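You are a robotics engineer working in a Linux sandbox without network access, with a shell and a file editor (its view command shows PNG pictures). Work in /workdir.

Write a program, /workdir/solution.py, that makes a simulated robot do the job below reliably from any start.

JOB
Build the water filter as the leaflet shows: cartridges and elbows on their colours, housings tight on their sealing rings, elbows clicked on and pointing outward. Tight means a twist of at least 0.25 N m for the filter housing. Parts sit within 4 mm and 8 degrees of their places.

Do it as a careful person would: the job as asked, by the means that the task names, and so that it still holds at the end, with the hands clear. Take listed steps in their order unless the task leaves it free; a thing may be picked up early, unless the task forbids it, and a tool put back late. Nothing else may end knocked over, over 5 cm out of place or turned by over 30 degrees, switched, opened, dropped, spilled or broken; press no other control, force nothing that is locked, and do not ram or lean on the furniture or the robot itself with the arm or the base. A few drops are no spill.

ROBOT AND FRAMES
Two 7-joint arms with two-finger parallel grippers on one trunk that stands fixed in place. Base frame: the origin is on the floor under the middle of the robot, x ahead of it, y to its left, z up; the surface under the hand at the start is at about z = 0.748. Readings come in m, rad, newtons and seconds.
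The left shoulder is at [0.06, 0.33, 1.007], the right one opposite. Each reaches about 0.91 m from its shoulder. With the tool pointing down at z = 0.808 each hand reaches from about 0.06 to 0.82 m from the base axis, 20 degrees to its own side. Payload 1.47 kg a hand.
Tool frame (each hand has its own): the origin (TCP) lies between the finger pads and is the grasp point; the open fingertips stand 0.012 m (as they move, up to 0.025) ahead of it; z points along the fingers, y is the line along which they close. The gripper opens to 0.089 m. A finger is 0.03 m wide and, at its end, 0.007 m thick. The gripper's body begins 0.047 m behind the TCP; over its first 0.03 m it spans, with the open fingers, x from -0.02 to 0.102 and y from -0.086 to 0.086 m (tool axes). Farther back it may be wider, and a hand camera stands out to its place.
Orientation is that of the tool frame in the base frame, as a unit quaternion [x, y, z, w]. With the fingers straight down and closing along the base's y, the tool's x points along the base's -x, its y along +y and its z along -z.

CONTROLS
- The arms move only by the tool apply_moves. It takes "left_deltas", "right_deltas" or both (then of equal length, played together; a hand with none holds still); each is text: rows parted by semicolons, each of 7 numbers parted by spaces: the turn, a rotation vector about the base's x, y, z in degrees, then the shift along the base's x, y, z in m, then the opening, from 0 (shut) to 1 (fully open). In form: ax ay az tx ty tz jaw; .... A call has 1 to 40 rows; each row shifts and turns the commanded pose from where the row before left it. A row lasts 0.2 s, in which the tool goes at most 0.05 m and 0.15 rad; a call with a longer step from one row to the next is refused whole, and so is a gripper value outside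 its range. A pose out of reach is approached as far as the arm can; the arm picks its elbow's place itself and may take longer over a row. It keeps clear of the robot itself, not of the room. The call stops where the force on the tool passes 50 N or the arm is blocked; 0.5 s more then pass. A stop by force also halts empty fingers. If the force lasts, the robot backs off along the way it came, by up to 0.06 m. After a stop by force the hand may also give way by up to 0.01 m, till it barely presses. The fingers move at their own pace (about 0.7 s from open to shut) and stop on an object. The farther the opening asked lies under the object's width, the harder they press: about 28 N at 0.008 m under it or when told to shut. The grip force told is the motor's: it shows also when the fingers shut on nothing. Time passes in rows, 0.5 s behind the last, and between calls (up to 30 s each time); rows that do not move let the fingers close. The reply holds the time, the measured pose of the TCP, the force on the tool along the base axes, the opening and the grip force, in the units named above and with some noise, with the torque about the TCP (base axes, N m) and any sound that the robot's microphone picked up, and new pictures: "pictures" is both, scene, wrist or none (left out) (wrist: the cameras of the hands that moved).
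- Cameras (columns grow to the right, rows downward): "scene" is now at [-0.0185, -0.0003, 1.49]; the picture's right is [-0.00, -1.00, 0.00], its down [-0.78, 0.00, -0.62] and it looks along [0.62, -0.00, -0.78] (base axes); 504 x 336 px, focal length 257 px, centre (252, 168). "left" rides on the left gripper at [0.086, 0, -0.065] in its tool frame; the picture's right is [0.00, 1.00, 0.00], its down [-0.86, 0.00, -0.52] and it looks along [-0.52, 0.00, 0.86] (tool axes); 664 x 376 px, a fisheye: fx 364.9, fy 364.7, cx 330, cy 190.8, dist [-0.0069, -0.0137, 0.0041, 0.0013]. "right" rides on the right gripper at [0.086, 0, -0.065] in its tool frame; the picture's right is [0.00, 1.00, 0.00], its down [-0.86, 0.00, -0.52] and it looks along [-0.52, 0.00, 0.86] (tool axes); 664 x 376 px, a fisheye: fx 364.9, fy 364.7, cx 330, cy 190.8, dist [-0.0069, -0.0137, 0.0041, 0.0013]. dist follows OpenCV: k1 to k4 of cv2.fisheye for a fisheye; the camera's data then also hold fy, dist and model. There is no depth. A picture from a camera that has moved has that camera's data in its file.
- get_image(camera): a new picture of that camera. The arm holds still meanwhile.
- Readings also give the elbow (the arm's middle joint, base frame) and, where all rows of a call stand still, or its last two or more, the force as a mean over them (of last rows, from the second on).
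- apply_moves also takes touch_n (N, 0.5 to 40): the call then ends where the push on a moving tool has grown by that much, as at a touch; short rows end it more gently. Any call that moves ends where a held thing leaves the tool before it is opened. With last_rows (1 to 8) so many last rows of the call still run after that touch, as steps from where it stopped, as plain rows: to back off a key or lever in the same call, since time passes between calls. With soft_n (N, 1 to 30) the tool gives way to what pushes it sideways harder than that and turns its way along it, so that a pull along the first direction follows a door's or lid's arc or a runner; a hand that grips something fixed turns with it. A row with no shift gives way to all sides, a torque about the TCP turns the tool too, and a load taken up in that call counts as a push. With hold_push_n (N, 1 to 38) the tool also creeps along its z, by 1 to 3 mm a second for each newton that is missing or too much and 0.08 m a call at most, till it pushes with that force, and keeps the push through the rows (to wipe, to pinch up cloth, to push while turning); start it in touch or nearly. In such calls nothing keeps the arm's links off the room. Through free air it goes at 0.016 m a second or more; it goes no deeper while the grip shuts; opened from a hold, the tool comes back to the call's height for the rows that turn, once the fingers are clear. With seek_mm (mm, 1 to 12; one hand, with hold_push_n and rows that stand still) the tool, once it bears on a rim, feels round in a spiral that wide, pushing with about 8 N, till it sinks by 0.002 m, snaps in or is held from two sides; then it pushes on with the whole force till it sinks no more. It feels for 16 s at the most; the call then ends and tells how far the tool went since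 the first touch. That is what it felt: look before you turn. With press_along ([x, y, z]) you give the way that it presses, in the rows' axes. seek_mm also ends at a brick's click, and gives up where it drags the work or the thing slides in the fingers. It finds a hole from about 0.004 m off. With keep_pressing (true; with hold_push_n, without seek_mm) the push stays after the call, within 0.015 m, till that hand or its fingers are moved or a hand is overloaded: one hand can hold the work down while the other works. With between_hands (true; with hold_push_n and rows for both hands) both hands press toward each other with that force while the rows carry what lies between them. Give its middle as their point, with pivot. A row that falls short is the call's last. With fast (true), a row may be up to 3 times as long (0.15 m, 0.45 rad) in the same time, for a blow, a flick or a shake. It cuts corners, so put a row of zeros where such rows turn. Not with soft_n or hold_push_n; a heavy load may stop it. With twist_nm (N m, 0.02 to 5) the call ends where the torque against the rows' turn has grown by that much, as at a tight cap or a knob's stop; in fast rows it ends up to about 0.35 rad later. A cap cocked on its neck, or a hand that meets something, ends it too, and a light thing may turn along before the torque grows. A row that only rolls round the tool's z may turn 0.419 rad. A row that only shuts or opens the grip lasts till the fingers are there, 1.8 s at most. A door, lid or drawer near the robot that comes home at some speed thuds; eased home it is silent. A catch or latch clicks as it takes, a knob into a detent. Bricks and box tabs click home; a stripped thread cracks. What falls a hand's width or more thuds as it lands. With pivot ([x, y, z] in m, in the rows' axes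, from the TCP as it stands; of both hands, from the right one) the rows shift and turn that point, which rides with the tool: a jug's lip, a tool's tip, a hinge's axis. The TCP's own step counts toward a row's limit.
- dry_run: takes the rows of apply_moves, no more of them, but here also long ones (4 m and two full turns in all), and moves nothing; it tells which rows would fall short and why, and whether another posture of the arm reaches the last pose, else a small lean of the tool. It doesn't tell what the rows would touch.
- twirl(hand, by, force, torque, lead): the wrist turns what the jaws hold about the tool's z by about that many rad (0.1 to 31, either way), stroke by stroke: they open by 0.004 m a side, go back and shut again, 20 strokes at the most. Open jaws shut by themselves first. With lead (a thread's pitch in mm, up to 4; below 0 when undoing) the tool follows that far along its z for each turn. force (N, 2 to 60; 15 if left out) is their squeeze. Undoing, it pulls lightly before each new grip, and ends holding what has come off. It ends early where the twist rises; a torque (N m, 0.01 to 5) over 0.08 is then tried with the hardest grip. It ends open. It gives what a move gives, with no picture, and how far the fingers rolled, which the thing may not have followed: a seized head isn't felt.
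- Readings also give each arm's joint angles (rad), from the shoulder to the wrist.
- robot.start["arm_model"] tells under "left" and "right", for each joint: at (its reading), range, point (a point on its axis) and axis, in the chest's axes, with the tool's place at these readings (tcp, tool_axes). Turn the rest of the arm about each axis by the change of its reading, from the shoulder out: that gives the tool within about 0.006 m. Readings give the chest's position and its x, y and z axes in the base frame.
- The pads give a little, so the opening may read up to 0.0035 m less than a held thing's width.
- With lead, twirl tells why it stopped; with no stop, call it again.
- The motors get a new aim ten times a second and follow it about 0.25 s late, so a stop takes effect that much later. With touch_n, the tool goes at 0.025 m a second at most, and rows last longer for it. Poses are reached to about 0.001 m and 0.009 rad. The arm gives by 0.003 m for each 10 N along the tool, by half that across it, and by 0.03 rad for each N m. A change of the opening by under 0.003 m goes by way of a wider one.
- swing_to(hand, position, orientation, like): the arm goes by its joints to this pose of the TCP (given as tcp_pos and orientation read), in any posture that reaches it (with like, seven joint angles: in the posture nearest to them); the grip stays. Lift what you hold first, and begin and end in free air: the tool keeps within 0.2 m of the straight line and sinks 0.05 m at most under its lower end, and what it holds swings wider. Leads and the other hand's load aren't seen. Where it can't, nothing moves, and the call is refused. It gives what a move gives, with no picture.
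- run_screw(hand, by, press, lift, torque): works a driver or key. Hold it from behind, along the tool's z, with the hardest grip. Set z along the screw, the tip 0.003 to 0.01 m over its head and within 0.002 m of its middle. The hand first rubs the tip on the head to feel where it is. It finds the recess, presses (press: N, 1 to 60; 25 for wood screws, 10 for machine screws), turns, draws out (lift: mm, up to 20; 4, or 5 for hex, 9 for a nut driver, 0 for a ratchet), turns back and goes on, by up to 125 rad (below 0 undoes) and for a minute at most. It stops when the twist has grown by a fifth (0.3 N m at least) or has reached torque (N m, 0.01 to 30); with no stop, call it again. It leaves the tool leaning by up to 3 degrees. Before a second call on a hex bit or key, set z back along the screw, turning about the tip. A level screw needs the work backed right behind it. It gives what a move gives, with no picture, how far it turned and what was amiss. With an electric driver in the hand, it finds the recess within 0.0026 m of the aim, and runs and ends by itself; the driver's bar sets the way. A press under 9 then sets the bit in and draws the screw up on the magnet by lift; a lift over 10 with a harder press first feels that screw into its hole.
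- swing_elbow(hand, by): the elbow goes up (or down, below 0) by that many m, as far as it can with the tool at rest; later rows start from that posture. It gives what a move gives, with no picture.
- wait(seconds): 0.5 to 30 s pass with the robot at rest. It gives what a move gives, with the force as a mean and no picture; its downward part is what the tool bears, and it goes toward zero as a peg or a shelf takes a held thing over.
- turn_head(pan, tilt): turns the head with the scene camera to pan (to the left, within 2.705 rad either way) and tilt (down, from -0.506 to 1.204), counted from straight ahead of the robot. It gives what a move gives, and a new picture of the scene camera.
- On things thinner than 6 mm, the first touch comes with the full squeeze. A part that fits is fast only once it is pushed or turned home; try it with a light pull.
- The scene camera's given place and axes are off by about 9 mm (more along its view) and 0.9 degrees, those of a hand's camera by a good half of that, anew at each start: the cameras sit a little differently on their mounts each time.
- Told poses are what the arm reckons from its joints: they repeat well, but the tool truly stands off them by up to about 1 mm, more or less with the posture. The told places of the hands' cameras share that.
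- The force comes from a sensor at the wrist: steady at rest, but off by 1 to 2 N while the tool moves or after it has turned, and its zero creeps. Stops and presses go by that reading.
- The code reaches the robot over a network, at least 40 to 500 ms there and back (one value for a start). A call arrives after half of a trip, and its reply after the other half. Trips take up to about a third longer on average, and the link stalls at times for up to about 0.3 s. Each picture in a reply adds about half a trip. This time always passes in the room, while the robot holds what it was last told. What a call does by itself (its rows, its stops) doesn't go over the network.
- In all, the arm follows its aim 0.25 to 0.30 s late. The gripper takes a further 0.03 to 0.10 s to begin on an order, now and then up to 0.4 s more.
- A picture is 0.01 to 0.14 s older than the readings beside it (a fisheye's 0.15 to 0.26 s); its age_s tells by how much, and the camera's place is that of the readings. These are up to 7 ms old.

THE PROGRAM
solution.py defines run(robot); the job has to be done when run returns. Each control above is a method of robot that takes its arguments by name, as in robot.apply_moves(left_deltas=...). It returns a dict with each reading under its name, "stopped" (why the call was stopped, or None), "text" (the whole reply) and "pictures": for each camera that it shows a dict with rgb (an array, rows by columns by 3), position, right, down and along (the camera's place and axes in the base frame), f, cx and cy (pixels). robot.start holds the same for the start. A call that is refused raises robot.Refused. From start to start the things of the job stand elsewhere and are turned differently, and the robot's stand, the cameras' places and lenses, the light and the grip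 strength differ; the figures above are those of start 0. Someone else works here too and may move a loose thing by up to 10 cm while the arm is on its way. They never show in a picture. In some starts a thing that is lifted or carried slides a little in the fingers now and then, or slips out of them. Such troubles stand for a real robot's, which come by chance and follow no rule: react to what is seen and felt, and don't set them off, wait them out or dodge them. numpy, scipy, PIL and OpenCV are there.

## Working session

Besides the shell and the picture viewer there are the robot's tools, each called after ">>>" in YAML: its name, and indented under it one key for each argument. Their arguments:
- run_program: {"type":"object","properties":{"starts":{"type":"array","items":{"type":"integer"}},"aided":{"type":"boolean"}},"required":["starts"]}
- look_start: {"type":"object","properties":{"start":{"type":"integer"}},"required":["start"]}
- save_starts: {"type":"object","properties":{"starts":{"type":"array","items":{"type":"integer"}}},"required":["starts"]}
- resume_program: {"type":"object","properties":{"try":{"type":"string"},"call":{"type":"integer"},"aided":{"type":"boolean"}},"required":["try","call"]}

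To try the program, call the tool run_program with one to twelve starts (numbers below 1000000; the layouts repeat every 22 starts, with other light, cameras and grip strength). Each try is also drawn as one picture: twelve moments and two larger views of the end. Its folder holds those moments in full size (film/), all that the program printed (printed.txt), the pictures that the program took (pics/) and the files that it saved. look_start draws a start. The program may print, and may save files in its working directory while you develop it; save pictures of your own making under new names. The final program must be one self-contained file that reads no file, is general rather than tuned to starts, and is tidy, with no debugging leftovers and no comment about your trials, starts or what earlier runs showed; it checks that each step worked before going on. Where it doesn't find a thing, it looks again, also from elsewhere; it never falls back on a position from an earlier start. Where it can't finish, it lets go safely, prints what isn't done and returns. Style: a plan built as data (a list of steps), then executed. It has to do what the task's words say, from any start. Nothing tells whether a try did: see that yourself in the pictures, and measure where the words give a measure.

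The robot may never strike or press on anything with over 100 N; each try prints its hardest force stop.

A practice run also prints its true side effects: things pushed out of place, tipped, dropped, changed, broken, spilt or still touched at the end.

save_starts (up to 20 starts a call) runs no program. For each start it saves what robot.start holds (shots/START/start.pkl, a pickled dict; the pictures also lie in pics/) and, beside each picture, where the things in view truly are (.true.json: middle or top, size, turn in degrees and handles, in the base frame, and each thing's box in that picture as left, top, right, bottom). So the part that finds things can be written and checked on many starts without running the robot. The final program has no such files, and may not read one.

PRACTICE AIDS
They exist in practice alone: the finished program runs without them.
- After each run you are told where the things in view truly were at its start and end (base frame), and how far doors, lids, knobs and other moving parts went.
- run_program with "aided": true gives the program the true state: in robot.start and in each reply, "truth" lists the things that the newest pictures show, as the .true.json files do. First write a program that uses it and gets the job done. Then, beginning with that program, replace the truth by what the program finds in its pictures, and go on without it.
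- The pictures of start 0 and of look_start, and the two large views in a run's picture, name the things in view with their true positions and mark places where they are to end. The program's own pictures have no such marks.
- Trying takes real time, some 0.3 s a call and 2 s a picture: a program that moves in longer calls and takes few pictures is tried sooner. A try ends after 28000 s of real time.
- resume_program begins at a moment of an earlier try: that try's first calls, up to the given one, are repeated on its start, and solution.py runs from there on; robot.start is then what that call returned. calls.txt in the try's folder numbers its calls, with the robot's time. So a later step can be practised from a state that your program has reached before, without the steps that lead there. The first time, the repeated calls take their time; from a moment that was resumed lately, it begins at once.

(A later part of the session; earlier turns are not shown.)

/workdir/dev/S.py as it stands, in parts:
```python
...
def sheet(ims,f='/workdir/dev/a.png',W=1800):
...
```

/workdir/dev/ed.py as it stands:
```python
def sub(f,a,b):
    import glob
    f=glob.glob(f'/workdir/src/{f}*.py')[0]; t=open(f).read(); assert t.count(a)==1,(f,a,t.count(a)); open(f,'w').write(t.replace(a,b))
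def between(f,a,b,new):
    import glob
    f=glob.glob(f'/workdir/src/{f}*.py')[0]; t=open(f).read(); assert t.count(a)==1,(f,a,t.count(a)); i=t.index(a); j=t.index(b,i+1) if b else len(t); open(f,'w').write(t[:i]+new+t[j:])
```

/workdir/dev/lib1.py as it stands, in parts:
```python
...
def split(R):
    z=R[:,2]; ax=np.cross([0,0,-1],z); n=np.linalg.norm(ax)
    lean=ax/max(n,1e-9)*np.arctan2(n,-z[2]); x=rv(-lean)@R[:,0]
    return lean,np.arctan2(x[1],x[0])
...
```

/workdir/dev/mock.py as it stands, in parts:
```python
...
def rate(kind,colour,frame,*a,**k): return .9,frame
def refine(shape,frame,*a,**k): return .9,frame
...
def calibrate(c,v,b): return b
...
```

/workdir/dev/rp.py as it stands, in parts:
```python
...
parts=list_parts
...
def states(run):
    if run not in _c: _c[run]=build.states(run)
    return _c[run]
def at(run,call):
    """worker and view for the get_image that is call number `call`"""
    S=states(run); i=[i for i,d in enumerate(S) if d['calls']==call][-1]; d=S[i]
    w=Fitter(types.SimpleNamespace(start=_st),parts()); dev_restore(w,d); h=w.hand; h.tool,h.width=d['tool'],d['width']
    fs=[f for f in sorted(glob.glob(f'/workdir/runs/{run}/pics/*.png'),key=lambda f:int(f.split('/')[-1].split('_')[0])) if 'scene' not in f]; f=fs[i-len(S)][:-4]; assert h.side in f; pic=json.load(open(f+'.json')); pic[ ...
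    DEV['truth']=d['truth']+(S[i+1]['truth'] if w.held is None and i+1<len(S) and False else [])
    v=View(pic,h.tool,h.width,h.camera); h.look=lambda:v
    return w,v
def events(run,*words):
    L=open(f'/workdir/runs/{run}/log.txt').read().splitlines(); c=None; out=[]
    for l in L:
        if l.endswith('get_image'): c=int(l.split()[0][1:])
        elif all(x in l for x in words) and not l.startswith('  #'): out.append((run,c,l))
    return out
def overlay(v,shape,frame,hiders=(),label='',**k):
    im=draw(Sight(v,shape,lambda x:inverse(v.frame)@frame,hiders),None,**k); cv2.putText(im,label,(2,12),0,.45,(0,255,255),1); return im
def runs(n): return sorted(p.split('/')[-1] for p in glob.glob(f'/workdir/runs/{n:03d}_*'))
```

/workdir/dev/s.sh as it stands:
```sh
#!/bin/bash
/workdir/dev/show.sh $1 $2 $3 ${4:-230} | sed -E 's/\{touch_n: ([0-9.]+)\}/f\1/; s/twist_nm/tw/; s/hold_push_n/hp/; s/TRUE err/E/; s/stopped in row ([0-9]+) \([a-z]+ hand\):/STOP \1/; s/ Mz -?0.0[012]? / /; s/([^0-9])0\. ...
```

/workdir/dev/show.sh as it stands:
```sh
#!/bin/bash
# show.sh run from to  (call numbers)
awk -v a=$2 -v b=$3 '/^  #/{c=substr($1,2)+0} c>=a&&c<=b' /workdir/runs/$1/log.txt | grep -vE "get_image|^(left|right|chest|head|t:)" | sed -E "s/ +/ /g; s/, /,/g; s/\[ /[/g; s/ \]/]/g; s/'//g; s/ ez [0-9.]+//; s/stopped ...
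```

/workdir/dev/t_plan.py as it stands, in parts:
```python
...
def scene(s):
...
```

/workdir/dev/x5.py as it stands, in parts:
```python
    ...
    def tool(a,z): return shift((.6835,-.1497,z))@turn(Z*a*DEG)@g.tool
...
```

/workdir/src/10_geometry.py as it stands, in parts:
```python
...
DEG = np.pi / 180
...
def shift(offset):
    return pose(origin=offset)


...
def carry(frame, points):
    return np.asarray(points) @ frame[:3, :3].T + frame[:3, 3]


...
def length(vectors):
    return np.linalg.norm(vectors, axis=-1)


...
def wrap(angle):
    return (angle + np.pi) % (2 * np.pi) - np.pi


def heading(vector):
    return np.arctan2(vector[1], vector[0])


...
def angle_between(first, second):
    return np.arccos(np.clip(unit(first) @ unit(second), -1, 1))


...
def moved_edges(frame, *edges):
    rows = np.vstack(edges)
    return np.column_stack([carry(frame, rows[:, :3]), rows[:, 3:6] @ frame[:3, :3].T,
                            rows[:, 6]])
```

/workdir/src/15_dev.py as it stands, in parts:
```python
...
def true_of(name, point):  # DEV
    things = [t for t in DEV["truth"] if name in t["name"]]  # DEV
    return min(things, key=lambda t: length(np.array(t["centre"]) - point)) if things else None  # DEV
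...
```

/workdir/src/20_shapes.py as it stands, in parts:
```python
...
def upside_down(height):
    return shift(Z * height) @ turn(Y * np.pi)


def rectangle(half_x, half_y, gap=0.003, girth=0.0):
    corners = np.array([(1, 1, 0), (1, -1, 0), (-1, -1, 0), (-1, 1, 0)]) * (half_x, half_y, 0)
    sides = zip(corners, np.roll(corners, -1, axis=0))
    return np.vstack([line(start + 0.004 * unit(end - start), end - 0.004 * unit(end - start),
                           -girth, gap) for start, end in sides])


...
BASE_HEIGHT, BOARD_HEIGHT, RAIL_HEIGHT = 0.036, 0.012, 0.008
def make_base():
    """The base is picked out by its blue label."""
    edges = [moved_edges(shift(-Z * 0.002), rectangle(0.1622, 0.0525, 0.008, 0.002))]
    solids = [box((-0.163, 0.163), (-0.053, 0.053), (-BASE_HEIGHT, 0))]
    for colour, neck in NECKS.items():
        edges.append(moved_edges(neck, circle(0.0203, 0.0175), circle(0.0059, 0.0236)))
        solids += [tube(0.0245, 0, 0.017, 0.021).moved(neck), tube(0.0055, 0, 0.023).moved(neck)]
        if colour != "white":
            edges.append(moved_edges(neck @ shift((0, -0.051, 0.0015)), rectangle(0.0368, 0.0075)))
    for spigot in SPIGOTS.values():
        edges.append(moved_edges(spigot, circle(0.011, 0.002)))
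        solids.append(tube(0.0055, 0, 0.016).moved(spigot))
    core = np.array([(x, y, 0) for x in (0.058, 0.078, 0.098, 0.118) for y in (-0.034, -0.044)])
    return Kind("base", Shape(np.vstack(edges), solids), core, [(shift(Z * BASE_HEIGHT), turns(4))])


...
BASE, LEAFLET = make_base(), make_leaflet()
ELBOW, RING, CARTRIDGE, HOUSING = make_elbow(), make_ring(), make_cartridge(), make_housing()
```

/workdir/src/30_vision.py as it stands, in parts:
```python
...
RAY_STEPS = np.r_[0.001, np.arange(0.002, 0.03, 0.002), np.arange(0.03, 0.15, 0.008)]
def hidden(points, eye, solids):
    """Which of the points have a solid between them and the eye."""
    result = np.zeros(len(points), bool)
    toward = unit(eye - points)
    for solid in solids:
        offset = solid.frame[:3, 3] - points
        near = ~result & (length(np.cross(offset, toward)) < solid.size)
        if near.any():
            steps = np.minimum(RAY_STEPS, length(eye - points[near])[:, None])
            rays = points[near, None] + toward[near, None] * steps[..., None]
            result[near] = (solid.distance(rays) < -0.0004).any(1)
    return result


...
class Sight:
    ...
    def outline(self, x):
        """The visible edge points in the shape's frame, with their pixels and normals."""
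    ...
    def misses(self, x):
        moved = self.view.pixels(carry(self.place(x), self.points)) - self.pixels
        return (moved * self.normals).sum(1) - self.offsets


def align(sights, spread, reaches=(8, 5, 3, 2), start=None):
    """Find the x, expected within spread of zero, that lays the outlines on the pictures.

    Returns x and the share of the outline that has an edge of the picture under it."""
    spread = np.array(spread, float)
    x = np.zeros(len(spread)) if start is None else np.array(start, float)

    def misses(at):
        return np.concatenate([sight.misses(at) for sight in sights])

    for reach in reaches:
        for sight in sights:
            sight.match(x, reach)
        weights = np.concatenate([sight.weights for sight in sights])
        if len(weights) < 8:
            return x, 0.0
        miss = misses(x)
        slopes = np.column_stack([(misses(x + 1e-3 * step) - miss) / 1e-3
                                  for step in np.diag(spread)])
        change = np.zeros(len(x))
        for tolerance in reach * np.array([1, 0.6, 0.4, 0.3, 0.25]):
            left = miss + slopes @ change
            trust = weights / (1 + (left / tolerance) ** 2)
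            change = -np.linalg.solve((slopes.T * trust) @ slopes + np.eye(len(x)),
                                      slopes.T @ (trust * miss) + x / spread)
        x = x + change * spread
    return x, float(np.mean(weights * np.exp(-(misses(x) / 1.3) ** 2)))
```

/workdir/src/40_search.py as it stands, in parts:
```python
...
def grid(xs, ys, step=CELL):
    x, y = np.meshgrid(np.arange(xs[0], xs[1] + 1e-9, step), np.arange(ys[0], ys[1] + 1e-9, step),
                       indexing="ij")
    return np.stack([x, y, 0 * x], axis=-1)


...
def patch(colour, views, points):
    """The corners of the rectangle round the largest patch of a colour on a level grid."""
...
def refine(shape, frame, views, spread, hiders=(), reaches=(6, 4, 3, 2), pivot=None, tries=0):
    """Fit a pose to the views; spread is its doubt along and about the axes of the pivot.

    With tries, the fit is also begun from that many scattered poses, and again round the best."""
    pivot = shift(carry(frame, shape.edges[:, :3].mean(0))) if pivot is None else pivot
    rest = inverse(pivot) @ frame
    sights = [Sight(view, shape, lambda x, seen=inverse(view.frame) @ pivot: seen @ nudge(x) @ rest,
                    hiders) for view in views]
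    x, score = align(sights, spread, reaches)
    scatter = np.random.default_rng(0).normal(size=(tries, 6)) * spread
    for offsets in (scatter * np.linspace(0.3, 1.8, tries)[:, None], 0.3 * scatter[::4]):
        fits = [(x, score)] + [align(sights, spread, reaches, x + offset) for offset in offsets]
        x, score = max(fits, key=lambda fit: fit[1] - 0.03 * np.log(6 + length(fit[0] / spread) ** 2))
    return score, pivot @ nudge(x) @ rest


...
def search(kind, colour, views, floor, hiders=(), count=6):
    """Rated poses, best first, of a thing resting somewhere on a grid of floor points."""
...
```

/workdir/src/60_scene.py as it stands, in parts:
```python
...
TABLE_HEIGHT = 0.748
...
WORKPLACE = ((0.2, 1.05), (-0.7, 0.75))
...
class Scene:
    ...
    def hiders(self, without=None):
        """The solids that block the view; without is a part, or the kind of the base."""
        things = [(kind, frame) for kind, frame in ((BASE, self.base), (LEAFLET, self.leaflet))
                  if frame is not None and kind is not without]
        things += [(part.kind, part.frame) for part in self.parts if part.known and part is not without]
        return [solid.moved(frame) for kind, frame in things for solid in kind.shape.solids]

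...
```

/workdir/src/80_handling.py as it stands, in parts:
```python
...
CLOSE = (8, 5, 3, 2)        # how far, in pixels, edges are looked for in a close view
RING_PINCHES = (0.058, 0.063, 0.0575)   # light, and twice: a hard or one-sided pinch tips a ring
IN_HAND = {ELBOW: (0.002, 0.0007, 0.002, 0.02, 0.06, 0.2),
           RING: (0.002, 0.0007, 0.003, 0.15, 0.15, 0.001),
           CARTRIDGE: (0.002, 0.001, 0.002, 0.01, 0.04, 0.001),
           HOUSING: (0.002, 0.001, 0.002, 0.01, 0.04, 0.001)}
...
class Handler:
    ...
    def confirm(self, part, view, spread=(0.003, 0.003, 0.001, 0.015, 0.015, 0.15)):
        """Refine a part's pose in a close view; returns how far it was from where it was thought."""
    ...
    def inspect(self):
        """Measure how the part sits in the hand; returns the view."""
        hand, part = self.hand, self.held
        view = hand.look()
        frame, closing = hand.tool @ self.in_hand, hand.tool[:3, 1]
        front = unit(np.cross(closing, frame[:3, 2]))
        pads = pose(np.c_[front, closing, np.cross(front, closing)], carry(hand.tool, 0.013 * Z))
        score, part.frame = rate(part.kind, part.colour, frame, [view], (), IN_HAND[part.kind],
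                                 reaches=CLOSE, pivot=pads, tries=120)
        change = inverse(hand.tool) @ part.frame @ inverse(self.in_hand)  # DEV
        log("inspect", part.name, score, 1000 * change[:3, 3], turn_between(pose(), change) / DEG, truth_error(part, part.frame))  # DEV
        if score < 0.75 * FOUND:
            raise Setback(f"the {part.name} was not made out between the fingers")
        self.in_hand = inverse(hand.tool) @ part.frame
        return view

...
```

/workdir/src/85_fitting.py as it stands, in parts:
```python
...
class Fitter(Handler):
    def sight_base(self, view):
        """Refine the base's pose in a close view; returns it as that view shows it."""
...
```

```bash
cd /workdir/dev; export OMP_NUM_THREADS=1 OPENBLAS_NUM_THREADS=1; ./s.sh 016_start28 52 75 | cut -c1-150; cat > t1.py <<'E'
from rp import *
ims=[]
for r,c in [(28,35),(28,74),(28,87),(27,65),(23,76),(22,54),(22,56),(30,144)]:
    run=f'016_start{r}'
    cs=[d['calls'] for d in states(run)]; 
    c=max(k for k in cs if k<=c)
    for cc in (cs[cs.index(c)-1],c):
        w,v=at(run,cc); p=w.held or min(w.scene.parts[:2],key=lambda p:length(p.middle-v.tool[:3,3]))
        f=v.tool@w.in_hand if w.held else p.frame
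        ims.append(overlay(v,ELBOW.shape,f,label=f'{r} {cc}',sc=2,pad=35))
sheet(ims,W=1500)
E
python t1.py
```

```text
 #52 l n10 {hp: 15} p [.6572,.1615,.8348] F [-8.7,3.2,15.4] w .0201 28.1 {heard: snap} T[.657,.166,.815] 0/-89
 #53 l n10 f3 p [.6571,.1615,.8348] F [.3,-.5,.2] w .0201 27.7 TOUCH 2 T[.657,.166,.815] 0/-89
inspect red elbow .778 [.348 .190 -.530] [.017 .789 -.107] E [-0. -.3 2.] at [.657,.166,.815] tilt 0/1.0 yaw -89.0
sight base .805 [.6 -6.2 -.1] [-.005 .034 .255] E [.3 -6.8 -.1] [.675,.014,.79] -90.0
 #55 l n2 p [.6571,.1615,.8349] F [-.3,-.3,-.2] w .03 .1 T[.657,.166,.815] 0/-89
 #56 l n7 p [.6573,.1617,.88] F [-.2,-.3,-.4] w .03 .1 T[.657,.166,.815] 0/-89
sight base .902 [-.3 6.6 -.1] [-.091 -.102 -.081] E [0. -.2 -.1] [.675,.014,.79] -90.0
VERIFY red elbow .661 .663 [-.639 .077 .738] [.127 -.361 .457] E [-.1 -1.3 .4] at [.657,.166,.815] tilt 0/.3 yaw -89.0
===== blue elbow blue spigot
leg blue elbow left tilt -45 w .028 cost 2.29 2.791 8.716 to [.34 .08 .748] [0. 0. 1.] False
 #58 l n26 p [.434,.151,.8248] F [-.6,-.5,-1.2] Mz .06 w .0381 .1 T[.453,.151,.757] 90/88
confirm blue elbow .720 [-1.2 -.5 .8] [-.203 -.083 -.526] E [-.7 -1.3 2.7] at [.453,.151,.757] tilt 90/89.8 yaw 88.0
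 #60 l n11 f5 p [.4329,.1507,.7804] F [.0,-.1,-.2] w .0381 0 T[.453,.151,.757] 90/88
 #61 l n2 p [.433,.1507,.7806] F [-.2,-.4,.2] Mz .03 w .0276 27.6 T[.454,.149,.757] 89/87
 #62 l n31 p [.3403,.0599,.8086] F [.7,.3,1.6] Mz .07 w .0276 27.9 T[.344,.083,.788] 1/0
inspect blue elbow .742 [.925 -.337 .696] [-1.4 -2.7 -1.] E [-.4 -1.8 1.] at [.344,.083,.788] tilt 1/2.6 yaw .0
 #64 l n5 p [.3405,.0602,.7929] F [1.1,.3,1.9] Mz .11 w .0276 28.1 T[.344,.082,.771] 3/-2
 #65 l n21 f2.5 p [.3404,.0599,.7867] F [-.6,-.5,.6] Mz -.04 w .0276 28 TOUCH 6 T[.344,.081,.765] 3/-2
 #66 l n2 p [.3403,.0599,.7867] F [-.6,-.4,.0] Mz -.05 w .0372 0 T[.344,.081,.764] 0/-2
 #67 l n7 p [.3395,.0602,.8319] F [-.2,-.1,-.5] Mz -.03 w .0372 0 T[.344,.081,.764] 0/-2
leg blue elbow right tilt -15 w .02 cost .486 1.151 1.637 to [.656 -.134 .806] [0. 0. 1.] True
 #68 l n24 p [.3005,.4196,1.0499] F [-1.1,-.6,-2.2] w .0372 0 T[.344,.081,.764] 0/-2
 #69 r n23 p [.3432,.0798,.8281] F [-.3,.7,.1] Mz -.1 w .0297 0 T[.344,.081,.764] 0/-2
confirm blue elbow .749 [.2 -.2 1.6] [.7 -.2 -2.] E [.3 -1.5 2.1] at [.344,.081,.764] tilt 0/.5 yaw -2.0
 #71 r n11 f5 p [.343,.0791,.7844] F [.1,.0,-.1] w .0297 0 T[.344,.081,.764] 0/-2
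 #72 r n2 p [.343,.0791,.7845] F [.3,-.1,-.3] w .0201 27.6 T[.344,.079,.765] 0/-1
 #73 r n27 p [.6567,-.1365,.8634] F [.1,-.5,-.1] w .0201 27.8 T[.657,-.137,.843] 0/-89
inspect blue elbow .157 [.928 .651 .562] [-.373 -.300 -.632] E [-.5 -1.4 1.2] at [.657,-.137,.843] tilt 0/.4 yaw -89.0
SETBACK the blue elbow was not made out between the fingers
 #75 r n18 p [.5446,-.1946,.8202] F [-.1,.1,.1] w .0201 27.8 T[.545,-.195,.8] 1/-59
```

View /workdir/dev/a.png

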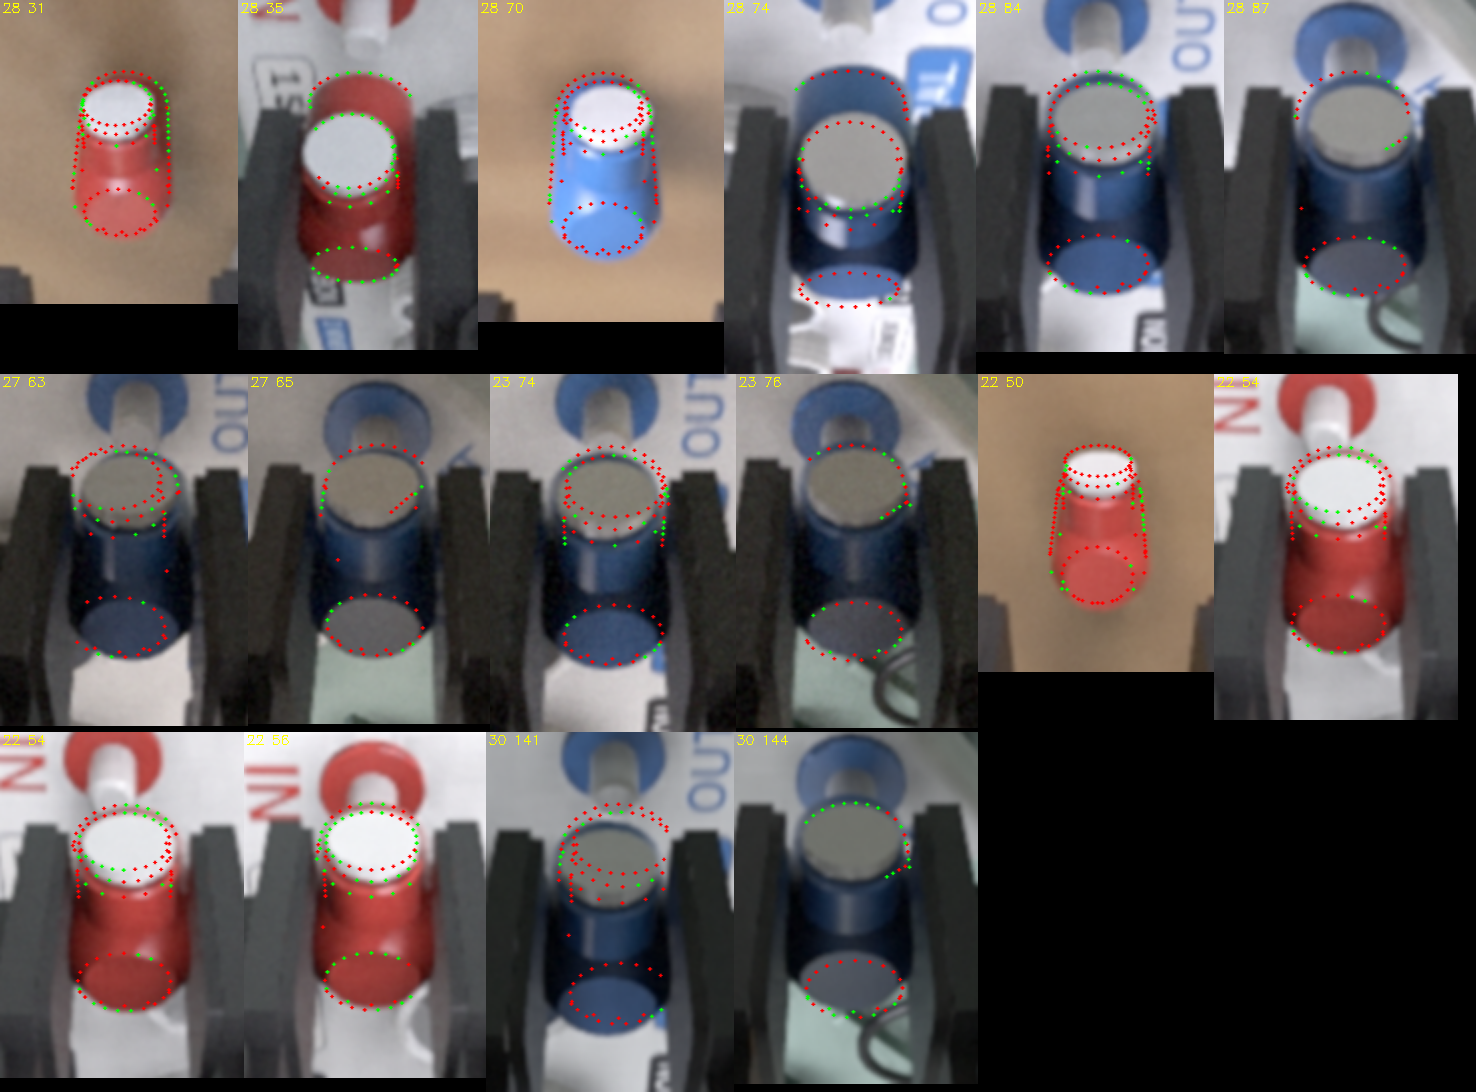

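```bash
cd /workdir/dev; cat t_close.py; ls ../runs | sed 's/_.*//' | uniq -c | tr '\n' ' '; grep -c "^sight base" ../runs/01[3-6]*/log.txt | tr '\n' ' '
```

```text
from rp import *
SP={ELBOW:(0.002,0.0005,0.002,0.02,0.06,0.2),RING:(0.002,0.0005,0.003,0.15,0.15,0.001),CARTRIDGE:(0.0015,0.0005,0.0015,0.01,0.03,0.001),HOUSING:(0.0015,0.0005,0.0015,0.01,0.03,0.001)}
def multi(part,view,frame,pivot,spread,hiders=(),tries=24,reaches=(8,5,3,2),scale=1.):
    spread=np.array(spread); placed=lambda x:pivot@nudge(x)@inverse(pivot)@frame
    s=Sight(view,part.kind.shape,lambda x:inverse(view.frame)@placed(x),hiders)
    starts=np.random.default_rng(0).normal(size=(tries,6))*spread*np.linspace(0,1.5*scale,tries)[:,None]
    fits=[align([s],spread,reaches,st) for st in starts]
    return [(sc,x,placed(x)) for x,sc in fits]
if __name__=='__main__':
  for r in runs(10):
    for _,c,l in events(r,'inspect'):
        w,v=at(r,c); p=w.held; h=w.hand; f=h.tool@w.in_hand
        y=h.tool[:3,1]; x=unit(np.cross(y,f[:3,2])); pivot=pose(np.c_[x,y,np.cross(x,y)],carry(h.tool,Z*(fingertip(h.width)-(.0045 if p.kind is RING else .014))))
        t=time.time(); F=multi(p,v,f,pivot,SP[p.kind]); t=time.time()-t
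        m=[sc-.004*np.sum((x/SP[p.kind])**2) for sc,x,_ in F]; sc,x,g=F[np.argmax(m)]
        print(r[4:],c,p.name[:9],l.split('[')[0].split()[-1],f'{F[0][0]:.2f} {sc:.2f} n{np.sum(np.array(m)>max(m)-.03)}',x[:3]*1000,x[3:]/DEG,truth_error(p,g).replace('TRUE err ','').split(' at ')[0],truth_error(p,g).split('tilt')[1],f'{heading(g[:3,0])/DEG:.0f}' if p.kind is ELBOW else '',f'{t:.1f}s')
      1 002       1 004       1 005       1 006      12 007       3 008       4 009       4 010       1 011       1 012       1 013       1 014       1 015      12 016       1 017       1 018 ../runs/013_start7/log.txt:6 ../runs/014_start7/log.txt:0 ../runs/015_start7/log.txt:2 ../runs/016_start22/log.txt:41 ../runs/016_start23/log.txt:35 ../runs/016_start24/log.txt:0 ../runs/016_start25/log.txt:39 ../runs/016_start26/log.txt:38 ../runs/016_start27/log.txt:27 ../runs/016_start28/log.txt:33 ../runs/016_start29/log.txt:37 ../runs/016_start30/log.txt:34 ../runs/016_start31/log.txt:39 ../runs/016_start32/log.txt:37 ../runs/016_start33/log.txt:20 
```

```bash
cd /workdir/dev; export OMP_NUM_THREADS=1 OPENBLAS_NUM_THREADS=1; cat > t1.py <<'E'
from rp import *
import re
ims=[]
for run in runs(16):
    if run.endswith('24'): continue
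    for _,c,l in events(run,'sight base'):
        sc=float(l.split()[2]); m=re.search(r'TRUE err \[([^]]*)\]',l); e=np.array(m.group(1).split(),float) if m else np.zeros(3)
        if sc<.5 or length(e[:2])>3.2:
            print(run,c,round(sc,2),e,end=' | ')
            if len(ims)<12 and (sc>.5 or c%2):
                w,v=at(run,c); f=w.scene.base
                try: f=w.sight_base(v)
                except Setback: pass
                ims.append(overlay(v,BASE.shape,f,w.scene.hiders(BASE),label=f'{run[-2:]} {c} {sc} {e}',sc=.85,crop=False))
sheet(ims,W=1800)
E
python t1.py | sed 's/sight base.*//' | tr -d '\n'
```

```text
016_start22 97 0.85 [ 0.4  5.  -0.8] | 016_start22 193 0.38 [ 1.9 -1.  -0.9] | 016_start22 212 0.76 [ 1.6  2.9 -2.5] | 016_start26 165 0.49 [-1.4 -1.4 -0.4] | 016_start26 237 0.66 [1.1 3.6 4.2] | 016_start27 32 0.76 [-1.2  3.2 -0.5] | 016_start27 36 0.73 [-1.1  3.5 -0.7] | 016_start27 42 0.79 [-1.   3.6 -0.3] | 016_start27 45 0.59 [-0.9  3.2 -0.2] | 016_start27 807 0.3 [-1.1  0.7  0.7] | 016_start28 54 0.81 [ 0.3 -6.8 -0.1] | 016_start30 516 0.26 [ 1.1  1.3 -0.3] | 016_start30 530 0.29 [ 1.1  1.5 -0.6] | 016_start30 548 0.26 [ 1.2  1.4 -0.3] | 016_start30 563 0.25 [ 1.   1.3 -0.6] | 016_start32 189 0.36 [-1.5  0.4  0.1] | 016_start32 259 0.79 [-1.2 -9.3  0.5] | 016_start32 261 0.57 [ -1.  -11.6   0.3] | 016_start33 79 0.77 [-0.7  4.5 -0.3] | 
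```

View /workdir/dev/a.png

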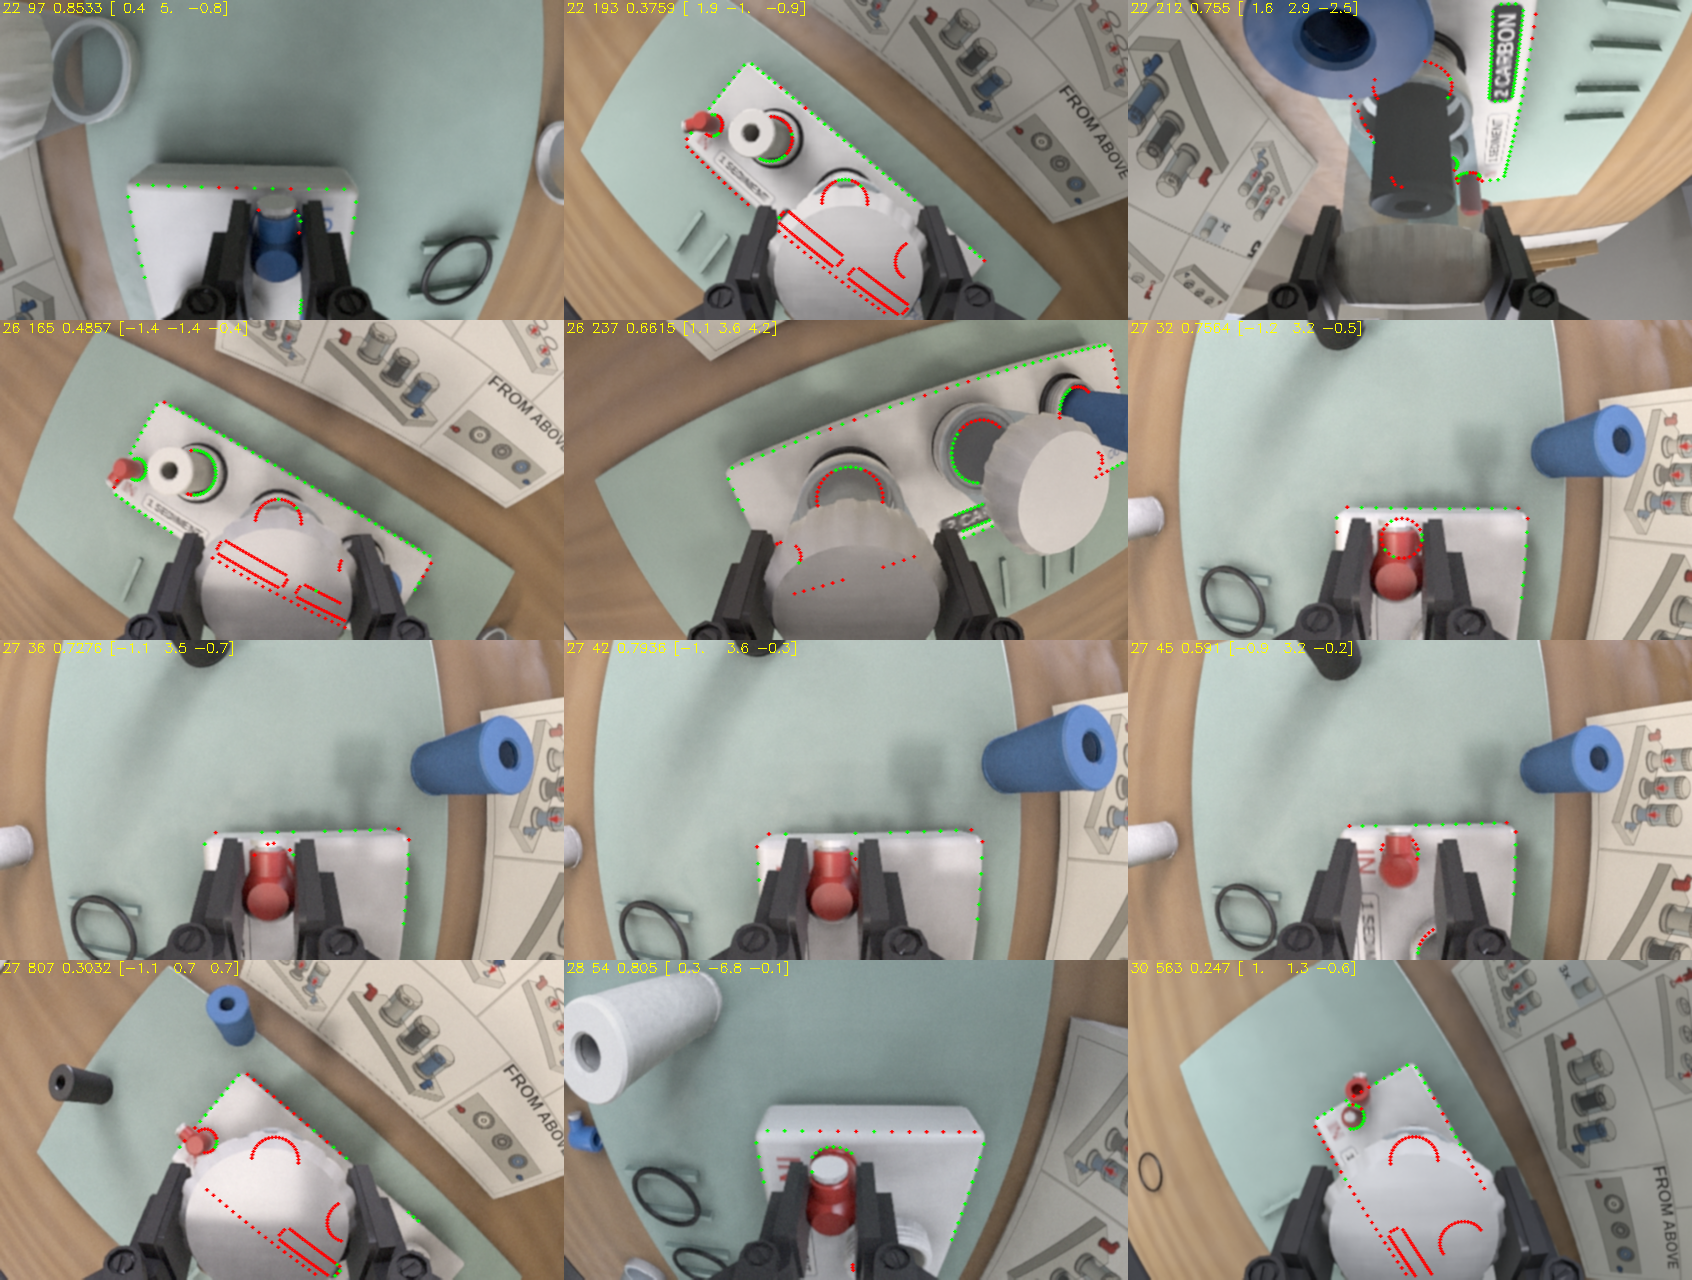

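```bash
cd /workdir/dev; export OMP_NUM_THREADS=1 OPENBLAS_NUM_THREADS=1; cp -r ../src ../src_bak2; cat > t_fit.py <<'E'
"""replay all close fits of the given runs; usage: t_fit.py tag runs.. [-k word]"""
from rp import *
import S,re,pickle,multiprocessing as mp
S.log=lambda *a:None
def err(p,f):
    pt=carry(f,(0.0036*(p.kind is ELBOW),0,p.kind.height/2)); t=true_of(p.kind.name,pt)
    if t is None: return np.zeros(3),0,0
    tilt=angle_between(f[:3,2],Z)/DEG; dt=tilt-t['tilt']
    if p.kind in(RING,CARTRIDGE): dt=min(abs(dt),abs(180-tilt-t['tilt']))
    dy=0
    if p.kind is ELBOW and tilt<20: dy=wrap(heading(f[:3,0])-t['yaw']*DEG-(np.pi if p.colour=='red' else 0))/DEG
    return 1000*(pt-t['centre']),dt,dy
def one(a):
    run,word=a; out=[]; last=None
    ev={}
    for _,c,l in events(run,''):
        if l.split()[0] in('inspect','sight','confirm','VERIFY'): ev.setdefault(c,[]).append(l)
    for c,ls in ev.items():
        if not any(word in l for l in ls): continue
        w,v=at(run,c); sc=[]
        S.log=lambda *a: sc.append([x for x in a if isinstance(x,(float,np.floating))])
        for l in ls:
            k=l.split()[0]; t=time.time(); ok=True
            if k=='confirm':
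                last=None; p=min([p for p in w.scene.parts if p.name in l and p.frame is not None],key=lambda p:length(p.middle-v.tool[:3,3]))
                try: w.confirm(p,v)
                except Setback: ok=False
                out.append((run,c,k,p.kind.name,sc[-1][0],*err(p,p.frame),time.time()-t))
            elif k=='inspect':
                p=w.held
                if last is not None and last[0]==p.name: w.in_hand=last[1] if last[1][:3,2]@w.in_hand[:3,2]>0 else last[1]@upside_down(p.kind.height)
                try: w.inspect()
                except Setback: ok=False
                last=(p.name,w.in_hand); out.append((run,c,k,p.kind.name,sc[-1][0],*err(p,p.frame),time.time()-t))
            elif k=='sight':
                try: f=w.sight_base(v)
                except Setback: f=w.scene.base
                T=true_of('base',f[:3,3]); out.append((run,c,k,'base',sc[-1][0],1000*(f[:3,3]-T['centre']-.006*Z) if T else np.zeros(3),0,wrap(heading(f[:3,0])-T['yaw']*DEG)/DEG if T else 0,time.time()-t))
    return out
def report(R,show=True):
    for key in sorted({r[2:4] for r in R}):
        X=[r for r in R if r[2:4]==key]; e=np.array([length(r[5][:2]) for r in X]); s=np.array([r[4] for r in X])
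        bad=[r for r in X if r[4]<.42 or length(r[5][:2])>3.8 or abs(r[5][2]-1)>3.5 or abs(r[6])>8 or abs(r[7])>8]
        print(key,len(X),'err50/90 %.1f %.1f score10/50 %.2f %.2f tilt90 %.1f yaw90 %.1f t %.1f'%(*np.quantile(e,(.5,.9)),*np.quantile(s,(.1,.5)),np.quantile([abs(r[6]) for r in X],.9),np.quantile([abs(r[7]) for r in X],.9),np.mean([r[8] for r in X])))
        if show: print('    ',' | '.join(f'{r[0][1:3]}/{r[0][9:]}#{r[1]} {r[4]:.2f} {r[5].round().astype(int)} {r[6]:.0f} {r[7]:.0f}' for r in bad))
if __name__=='__main__':
    a=sys.argv[1:]; word=''
    if '-k' in a: word=a[-1]; a=a[:-2]
    rs=[r for n in a[1:] for r in runs(int(n)) if glob.glob(f'/workdir/runs/{r}/states.pkl')]
    R=sum(mp.Pool(2).map(one,[(r,word) for r in rs],1),[]); pickle.dump(R,open(f'/tmp/fit_{a[0]}.pkl','wb')); report(R)
E
cat > e.py <<'E'
from ed import *
sub('30','''            steps = np.minimum(RAY_STEPS, length(eye - points[near])[:, None])
''','''            skip = np.maximum((offset * toward)[near].sum(1, keepdims=True) - solid.size, 0)
            steps = np.minimum(skip + RAY_STEPS, length(eye - points[near])[:, None])
''')
sub('30','''def align(sights, spread, reaches=(8, 5, 3, 2), start=None):''','''def align(sights, spread, reaches=(8, 5, 3, 2), start=None, least=0):''')
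sub('30','''    Returns x and the share of the outline that has an edge of the picture under it."""''','''    Returns x and the share of the outline that has an edge of the picture under it, counted
    out of that many points at the least."""''')
sub('30','''    return x, float(np.mean(weights * np.exp(-(misses(x) / 1.3) ** 2)))''','''    return x, float(weights @ np.exp(-(misses(x) / 1.3) ** 2) / max(len(weights), least))''')
between('40','''    x, score = align(sights, spread, reaches)''','''    return score, pivot''','''    least = 0.9 * sum(len(sight.outline(np.zeros(6))[0]) for sight in sights)
    x, score = align(sights, spread, reaches, least=least)
    scatter = np.random.default_rng(0).normal(size=(tries, 6)) * spread
    for offsets in (scatter * np.linspace(0.3, 1.8, tries)[:, None], 0.3 * scatter[::4]):
        fits = [(x, score)] + [align(sights, spread, reaches, x + offset, least) for offset in offsets]
        x, score = max(fits, key=lambda fit: fit[1] - 0.025 * np.hypot(1.5, length(fit[0] / spread)))
''')
sub('80','''        score, part.frame = rate(part.kind, part.colour, frame, [view], (), IN_HAND[part.kind],
                                 reaches=CLOSE, pivot=pads, tries=120)''','''        score, part.frame = refine(part.kind.shape, frame, [view], IN_HAND[part.kind],
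                                   reaches=CLOSE, pivot=pads, tries=120)''')
sub('80','(0.002, 0.0007, 0.002, 0.02, 0.06, 0.2)','(0.002, 0.0007, 0.002, 0.02, 0.06, 0.1)')
sub('20','''    edges = [moved_edges(shift(-Z * 0.002), rectangle(0.1622, 0.0525, 0.008, 0.002))]''','''    edges = [moved_edges(shift(-Z * depth), rectangle(0.1622, 0.0525, gap, girth))
             for depth, gap, girth in ((0.002, 0.005, 0.002), (BASE_HEIGHT - 0.002, 0.008, -0.002))]''')
E
python e.py; time python t_fit.py b 16
```

```text
multiprocessing.pool.RemoteTraceback: 
"""
Traceback (most recent call last):
  File "/workdir/dev/t_fit.py", line 17, in one
    if l.split()[0] in('inspect','sight','confirm','VERIFY'): ev.setdefault(c,[]).append(l)
       ~~~~~~~~~^^^
IndexError: list index out of range
"""

The above exception was the direct cause of the following exception:

Traceback (most recent call last):
  File "/workdir/dev/t_fit.py", line 50, in <module>
    R=sum(mp.Pool(2).map(one,[(r,word) for r in rs],1),[]); pickle.dump(R,open(f'/tmp/fit_{a[0]}.pkl','wb')); report(R)
          ~~~~~~~~~~~~~~^^^^^^^^^^^^^^^^^^^^^^^^^^^^^^
IndexError: list index out of range

real	7m17.369s
user	12m0.776s
sys	0m0.680s
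```

```bash
cd /workdir/dev; export OMP_NUM_THREADS=1 OPENBLAS_NUM_THREADS=1; sed -i "s/if l.split()\[0\] in(/if (l.split() or ' ')[0] in(/" t_fit.py; (python t_fit.py b 16 > /tmp/fit_b.txt 2>&1 &); ./s.sh 016_start27 113 132 | cut -c1-170; echo; ./s.sh 016_start31 82 93| cut -c1-170; echo;  ./s.sh 016_start33 118 129| cut -c1-170; tail -8 ../runs/016_start24/log.txt | cut -c1-200; grep -v "^  #" ../runs/016_start24/log.txt | head -5
```

```text
 #113 l n23 p [.5263,.0156,.8306] F [2.1,.3,-.5] w .0697 0 T[.527,.015,.77] 0/-89
confirm ring .843 [1.3 -.2 .8] [.140 -.263 -.033] E [-.1 .5 2.5] at [.527,.015,.77] tilt 0/.3 yaw -89.0
 #115 l n11 f5 p [.5271,.016,.786] F [.0,.3,-.3] w .0697 .1 T[.527,.015,.77] 0/-89
 #116 l n2 p [.5271,.016,.7861] F [-.5,.7,.2] w .0589 .2 T[.527,.016,.774] 8/-89
 #117 l n2 p [.5271,.016,.7861] F [-.5,.4,.2] w .0637 .1 T[.527,.017,.77] 0/-89
 #118 l n2 p [.5271,.016,.7861] F [-.3,.4,.0] w .0589 2.6 T[.527,.016,.772] 4/-89
 #119 l n25 p [.6832,.0186,.8481] F [-1.7,.0,.3] w .0589 3 T[.683,.018,.834] 4/-169
inspect ring .739 [-.042 -.52 -1.107] [-4. -.3 0.] E [-.9 .6 1.7] at [.683,.018,.834] tilt 4/4.4 yaw -169.0
sight base .817 [-.027 -.003 .368] [-.076 .128 .032] E [-.5 1.1 .4] [.672,.017,.79] -89.0
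line up [.4 -.5 -15.6]
 #121 l n6 p [.6836,.0183,.8331] F [-2.0,-.3,.9] w .0589 2.5 T[.684,.018,.819] 0/-169
inspect ring .719 [.521 .248 -.032] [.119 -.286 .000] E [-.7 0. 2.7] at [.684,.018,.818] tilt 0/.2 yaw -169.0
sight base .815 [.011 -.033 .513] [-.184 .085 .078] E [-.5 1.1 .5] [.672,.017,.79] -89.0
line up [.129 .292 -.415]
 #123 l n5 p [.6836,.0183,.8329] F [-1.8,.1,.8] w .0589 2.8 T[.684,.018,.818] 0/-169
 #124 l n17 f3 p [.6836,.018,.8203] F [.4,-.6,.1] Mz .03 w .0589 2.4 TOUCH 12 T[.684,.018,.807] 14/-169
lowered ring .009
 #125 l n2 p [.6838,.0193,.8201] F [.1,-.2,-.8] w .0697 .1 T[.684,.018,.807] 14/-169
 #126 l n6 p [.6808,.0191,.8654] F [.4,-.2,-.4] w .0697 .2 T[.684,.018,.807] 14/-169
sight base .866 [.314 .022 .353] [-.112 .164 -.079] E [-.2 1.1 .4] [.672,.017,.79] -89.0
VERIFY ring .092 .156 [-6.1 -2.4 2.6] [7.1 -8.3 0.] E [-3. 6.7 -5.8] at [.684,.018,.807] tilt 14/10.9 yaw -169.0
SETBACK the ring was not seen home on its place
 #128 l n20 p [.5801,-.0453,.9885] F [.6,-.5,-1.5] Mz .04 w .0883 .1 T[.684,.018,.807] 14/-169
 #130 l n11 p [.5802,.0951,.9877] F [.6,-.5,-1.3] Mz .04 w .0883 .1 T[.683,.106,.798] 0/-167
review black cartridge .901
review blue cartridge .944
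review ring .854
review housing .781
review housing .739
 #132 l n14 p [.4396,.359,1.0686] F [.6,-.2,-1.7] w .0883 .2 T[.683,.106,.798] 0/-167

 #82 l n19 p [.6821,.1409,.8475] F [-.4,-.1,.0] w .0588 3 T[.681,.14,.834] 4/-50
inspect ring .801 [-.1 -1.6 -1.7] [-4.4 .4 -0.] E [1.4 .8 1.8] at [.681,.14,.834] tilt 4/4.5 yaw -50.0
sight base .729 [.132 -.054 -.021] [-.066 .106 .046] E [.6 .4 -0.] [.67,.14,.79] -90.0
line up [.7 -1.1 -16.1]
 #84 l n7 p [.6829,.1401,.8318] F [-.2,-.1,-.3] w .0588 2.9 T[.682,.14,.818] 0/-50
inspect ring .749 [.337 .172 .092] [-.006 -.724 0.] E [.9 .7 2.] at [.682,.14,.818] tilt 0/.4 yaw -50.0
sight base .736 [-.108 -.300 -.126] [.085 .101 -.218] E [.5 .1 -.1] [.67,.14,.79] -90.0
line up [-.546 -.704 -.386]
 #86 l n5 p [.682,.1399,.8317] F [.0,.0,-.2] w .0588 2.7 T[.68,.14,.818] 0/-50
 #87 l n17 f3 p [.6825,.1396,.8203] F [.3,.1,.9] w .0588 2.9 TOUCH 11 T[.681,.14,.808] 17/-50
lowered ring .010
 #88 l n2 p [.6825,.1395,.8203] F [-.3,.2,.0] w .0696 .1 T[.681,.14,.808] 17/-50
 #89 l n7 p [.6846,.1368,.8653] F [-.1,-.1,-.1] w .0696 0 T[.681,.14,.808] 17/-50
sight base .836 [.116 .212 -.159] [.052 .002 .127] E [.6 .3 -.2] [.67,.14,.79] -90.0
VERIFY ring .076 .770 [-.1 .3 11.4] [11.7 9.7 0.] E [1.3 0. 1.4] at [.681,.14,.808] tilt 17/15.3 yaw -50.0
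SETBACK the ring was not seen home on its place
leg ring left tilt 0 w .059 cost 1.974 1.909 3.884 to [.682 .140 .804] [0. 0. 1.] True
 #91 l n13 p [.6788,.1377,.8676] F [-.2,-.1,.2] w .0696 0 T[.681,.14,.808] 17/-50
confirm ring .752 [-.334 -.207 -.151] [-.001 -.031 -.555] E [1. -.2 1.5] at [.681,.14,.808] tilt 17/15.2 yaw -50.0
 #93 l n12 f5 p [.6794,.1382,.8223] F [.2,.2,-.3] w .0696 0 T[.681,.14,.808] 17/-50

 #118 r n2 p [.5244,-.0486,.7852] F [.1,.1,.0] w .0636 0 T[.525,-.048,.77] 0/-90
 #119 r n2 p [.5244,-.0486,.7851] F [.1,.1,-.2] w .0588 2.7 T[.525,-.049,.772] 3/-90
 #120 r n18 p [.681,-.0478,.8468] F [.2,.1,.1] w .0588 2.8 T[.681,-.048,.833] 3/-120
inspect ring .739 [0. -1.1 -1.3] [-3.5 -1. 0.] E [-1.1 .6 2.3] at [.682,-.048,.833] tilt 3/3.2 yaw -120.0
sight base .744 [-.256 .704 .530] [.058 .048 .139] E [-.9 1.3 .5] [.67,.04,.79] -90.0
line up [-.3 .2 -15.2]
 #122 r n6 p [.6809,-.0473,.8309] F [.2,.2,-.1] w .0588 3.4 T[.682,-.047,.817] 1/-120
inspect ring .734 [.116 -.042 .312] [.023 .124 .000] E [-.5 .6 2.2] at [.682,-.047,.817] tilt 1/.3 yaw -120.0
sight base .731 [-.084 .036 .28] [.009 .033 .010] E [-1. 1.3 .3] [.67,.04,.79] -90.0
line up [-.371 -.231 .848]
 #124 r n5 p [.68,-.0472,.8318] F [.1,-.1,.1] w .0588 2.5 T[.681,-.047,.818] 1/-120
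 #125 r n17 f3 p [.6809,-.0473,.8193] F [.3,.3,.6] w .0588 2.2 TOUCH 12 T[.682,-.047,.807] 15/-120
lowered ring .009
 #126 r n2 p [.6809,-.0473,.8193] F [.1,.2,-.1] w .0684 0 T[.682,-.047,.807] 15/-120
 #127 r n7 p [.6791,-.0499,.8639] F [.3,.0,-.2] w .0684 .1 T[.682,-.047,.807] 15/-120
sight base .771 [.243 .070 .239] [.043 -.013 -.102] E [-.8 1.4 .2] [.67,.04,.79] -90.0
VERIFY ring .078 .152 [-6.1 -4.1 3.5] [7. -8. -.1] E [-5.3 6.8 -5.1] at [.682,-.047,.807] tilt 15/10.6 yaw -120.0
SETBACK the ring was not seen home on its place
 #129 r n14 p [.5763,-.1104,.9876] F [.4,.3,.6] w .0883 0 T[.682,-.047,.807] 15/-120
    ~~~~~~~~~~~~~~~~~~^^
  File "solution.py", line 1290, in get_to_know
    scene.find_fixtures(views)
    ~~~~~~~~~~~~~~~~~~~^^^^^^^
  File "solution.py", line 977, in find_fixtures
    raise Setback("the table, the board or the leaflet was not seen")
<run_path>.Setback: the table, the board or the leaflet was not seen

base [0.884  0.8839 0.8839 0.7766 0.4979 0.4233 0.1082 0.1061 0.1043 0.1043 0.1022 0.0624 0.0591 0.0588 0.054  0.0399]
calibrate [ 2.2 -2.6 -3.3 -2.3  2.1 -5.5] [ 3.1 -3.2 -2.9 -8.5 -4.9 -4.  -1.6 -2.2 -0.   0.   0.  -1.6] 0.8868
calibrate [ 2.4  3.3 -6.2  2.9  5.3 -2.2] [ 1.4  3.6 -6.4  7.1 11.7 -6.7 -0.   0.5  0.3 -0.   0.   0.3] 0.8801
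Traceback (most recent call last):
  File "solution.py", line 1699, in run
```

```bash
cd /workdir/dev; export OMP_NUM_THREADS=1 OPENBLAS_NUM_THREADS=1; for k in ring cartridge elbow housing; do echo -n "$k: "; grep -h "^lowered.*$k" ../runs/016*/log.txt | awk '{printf "%.1f\n",$NF*1000}' | sort -n | tr '\n' ' '; echo; done; grep -h "^sought" ../runs/016*/log.txt | awk '{printf "%s %.1f; ",$(NF-1),$NF*1000}'; cat > t1.py <<'E'
from rp import *
run='016_start24'; S_=states(run); V=[at(run,d['calls']) for d in S_]; w=V[-1][0]; views=[v for _,v in V]
for h,own in zip(w.hands,(views[:5],views[5:])): calibrate(h.camera,own,w.scene.base); print(h.camera.white)
floor = grid(*WORKPLACE) + Z * TABLE_HEIGHT
np.set_printoptions(precision=3)
print(patch("wood", views, floor), patch("green", views, floor + Z * BOARD_HEIGHT))
L=search(LEAFLET, "white", views, floor, w.scene.hiders(LEAFLET), 3); print([(round(s,2),f[:2,3]) for s,f in L])
sheet([overlay(v,LEAFLET.shape,L[0][1],sc=.5,crop=False,gamma=1) for v in views],W=1700)
E
python t1.py
```

```text
ring: 2.3 5.5 6.0 6.0 6.0 6.1 6.3 6.6 6.6 6.7 6.7 6.7 6.8 7.1 7.4 7.4 7.5 7.8 7.9 7.9 8.7 9.0 9.0 9.1 9.1 9.1 9.6 9.8 10.4 10.9 11.2 12.2 12.5 17.9 
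cartridge: -0.7 0.2 0.2 0.3 0.4 0.4 0.5 0.7 0.7 0.7 0.7 0.7 0.7 0.8 0.8 0.9 1.0 1.0 1.0 1.2 1.5 1.6 1.8 2.0 5.7 21.8 22.0 23.3 
elbow: 13.1 13.1 13.4 13.5 13.5 13.6 13.7 13.8 13.9 14.7 15.6 15.8 16.2 16.3 16.4 16.5 17.2 17.4 18.8 19.1 19.4 19.8 20.6 
housing: 10.7 12.3 12.4 12.4 12.6 12.6 12.8 12.9 12.9 13.1 13.1 13.1 13.2 13.3 13.3 13.4 13.5 13.5 13.5 13.6 13.7 14.0 15.2 17.0 17.1 
elbow 8.2; elbow 10.4; elbow 9.4; elbow 8.7; elbow 9.2; cartridge 0.5; elbow 11.4; elbow 10.2; elbow 9.5; elbow 19.3; elbow 20.2; elbow 19.1; elbow 12.9; cartridge 1.9; housing 12.8; cartridge 0.8; housing 12.3; elbow 9.7; housing 9.7; elbow 10.1; calibrate [ 2.2 -2.6 -3.3 -2.3  2.1 -5.5] [ 3.1 -3.2 -2.9 -8.6 -4.9 -3.9 -0.   0.  -0.1  0.   0.  -0.3] 0.8708
[154.6 154.5 157.4]
calibrate [ 2.4  3.3 -6.2  2.9  5.3 -2.2] [ 1.4  3.6 -6.4  7.  11.7 -6.6 -0.   0.5  0.2 -0.   0.   0.3] 0.8602
[197.9 200.6 205.2]
[[ 0.2   -0.7    0.748]
 [ 1.048 -0.7    0.748]
 [ 1.048  0.676  0.748]
 [ 0.2    0.676  0.748]] [[ 0.465  0.352  0.76 ]
 [ 0.478 -0.306  0.76 ]
 [ 0.776 -0.301  0.76 ]
 [ 0.764  0.357  0.76 ]]
[(np.float64(0.26), array([0.952, 0.097])), (0.21, array([0.962, 0.105])), (np.float64(0.04), array([ 0.403, -0.774])), (np.float64(0.03), array([ 0.436, -0.716])), (np.float64(0.02), array([0.601, 0.575])), (np.float64(0.01), array([0.599, 0.576]))]
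```

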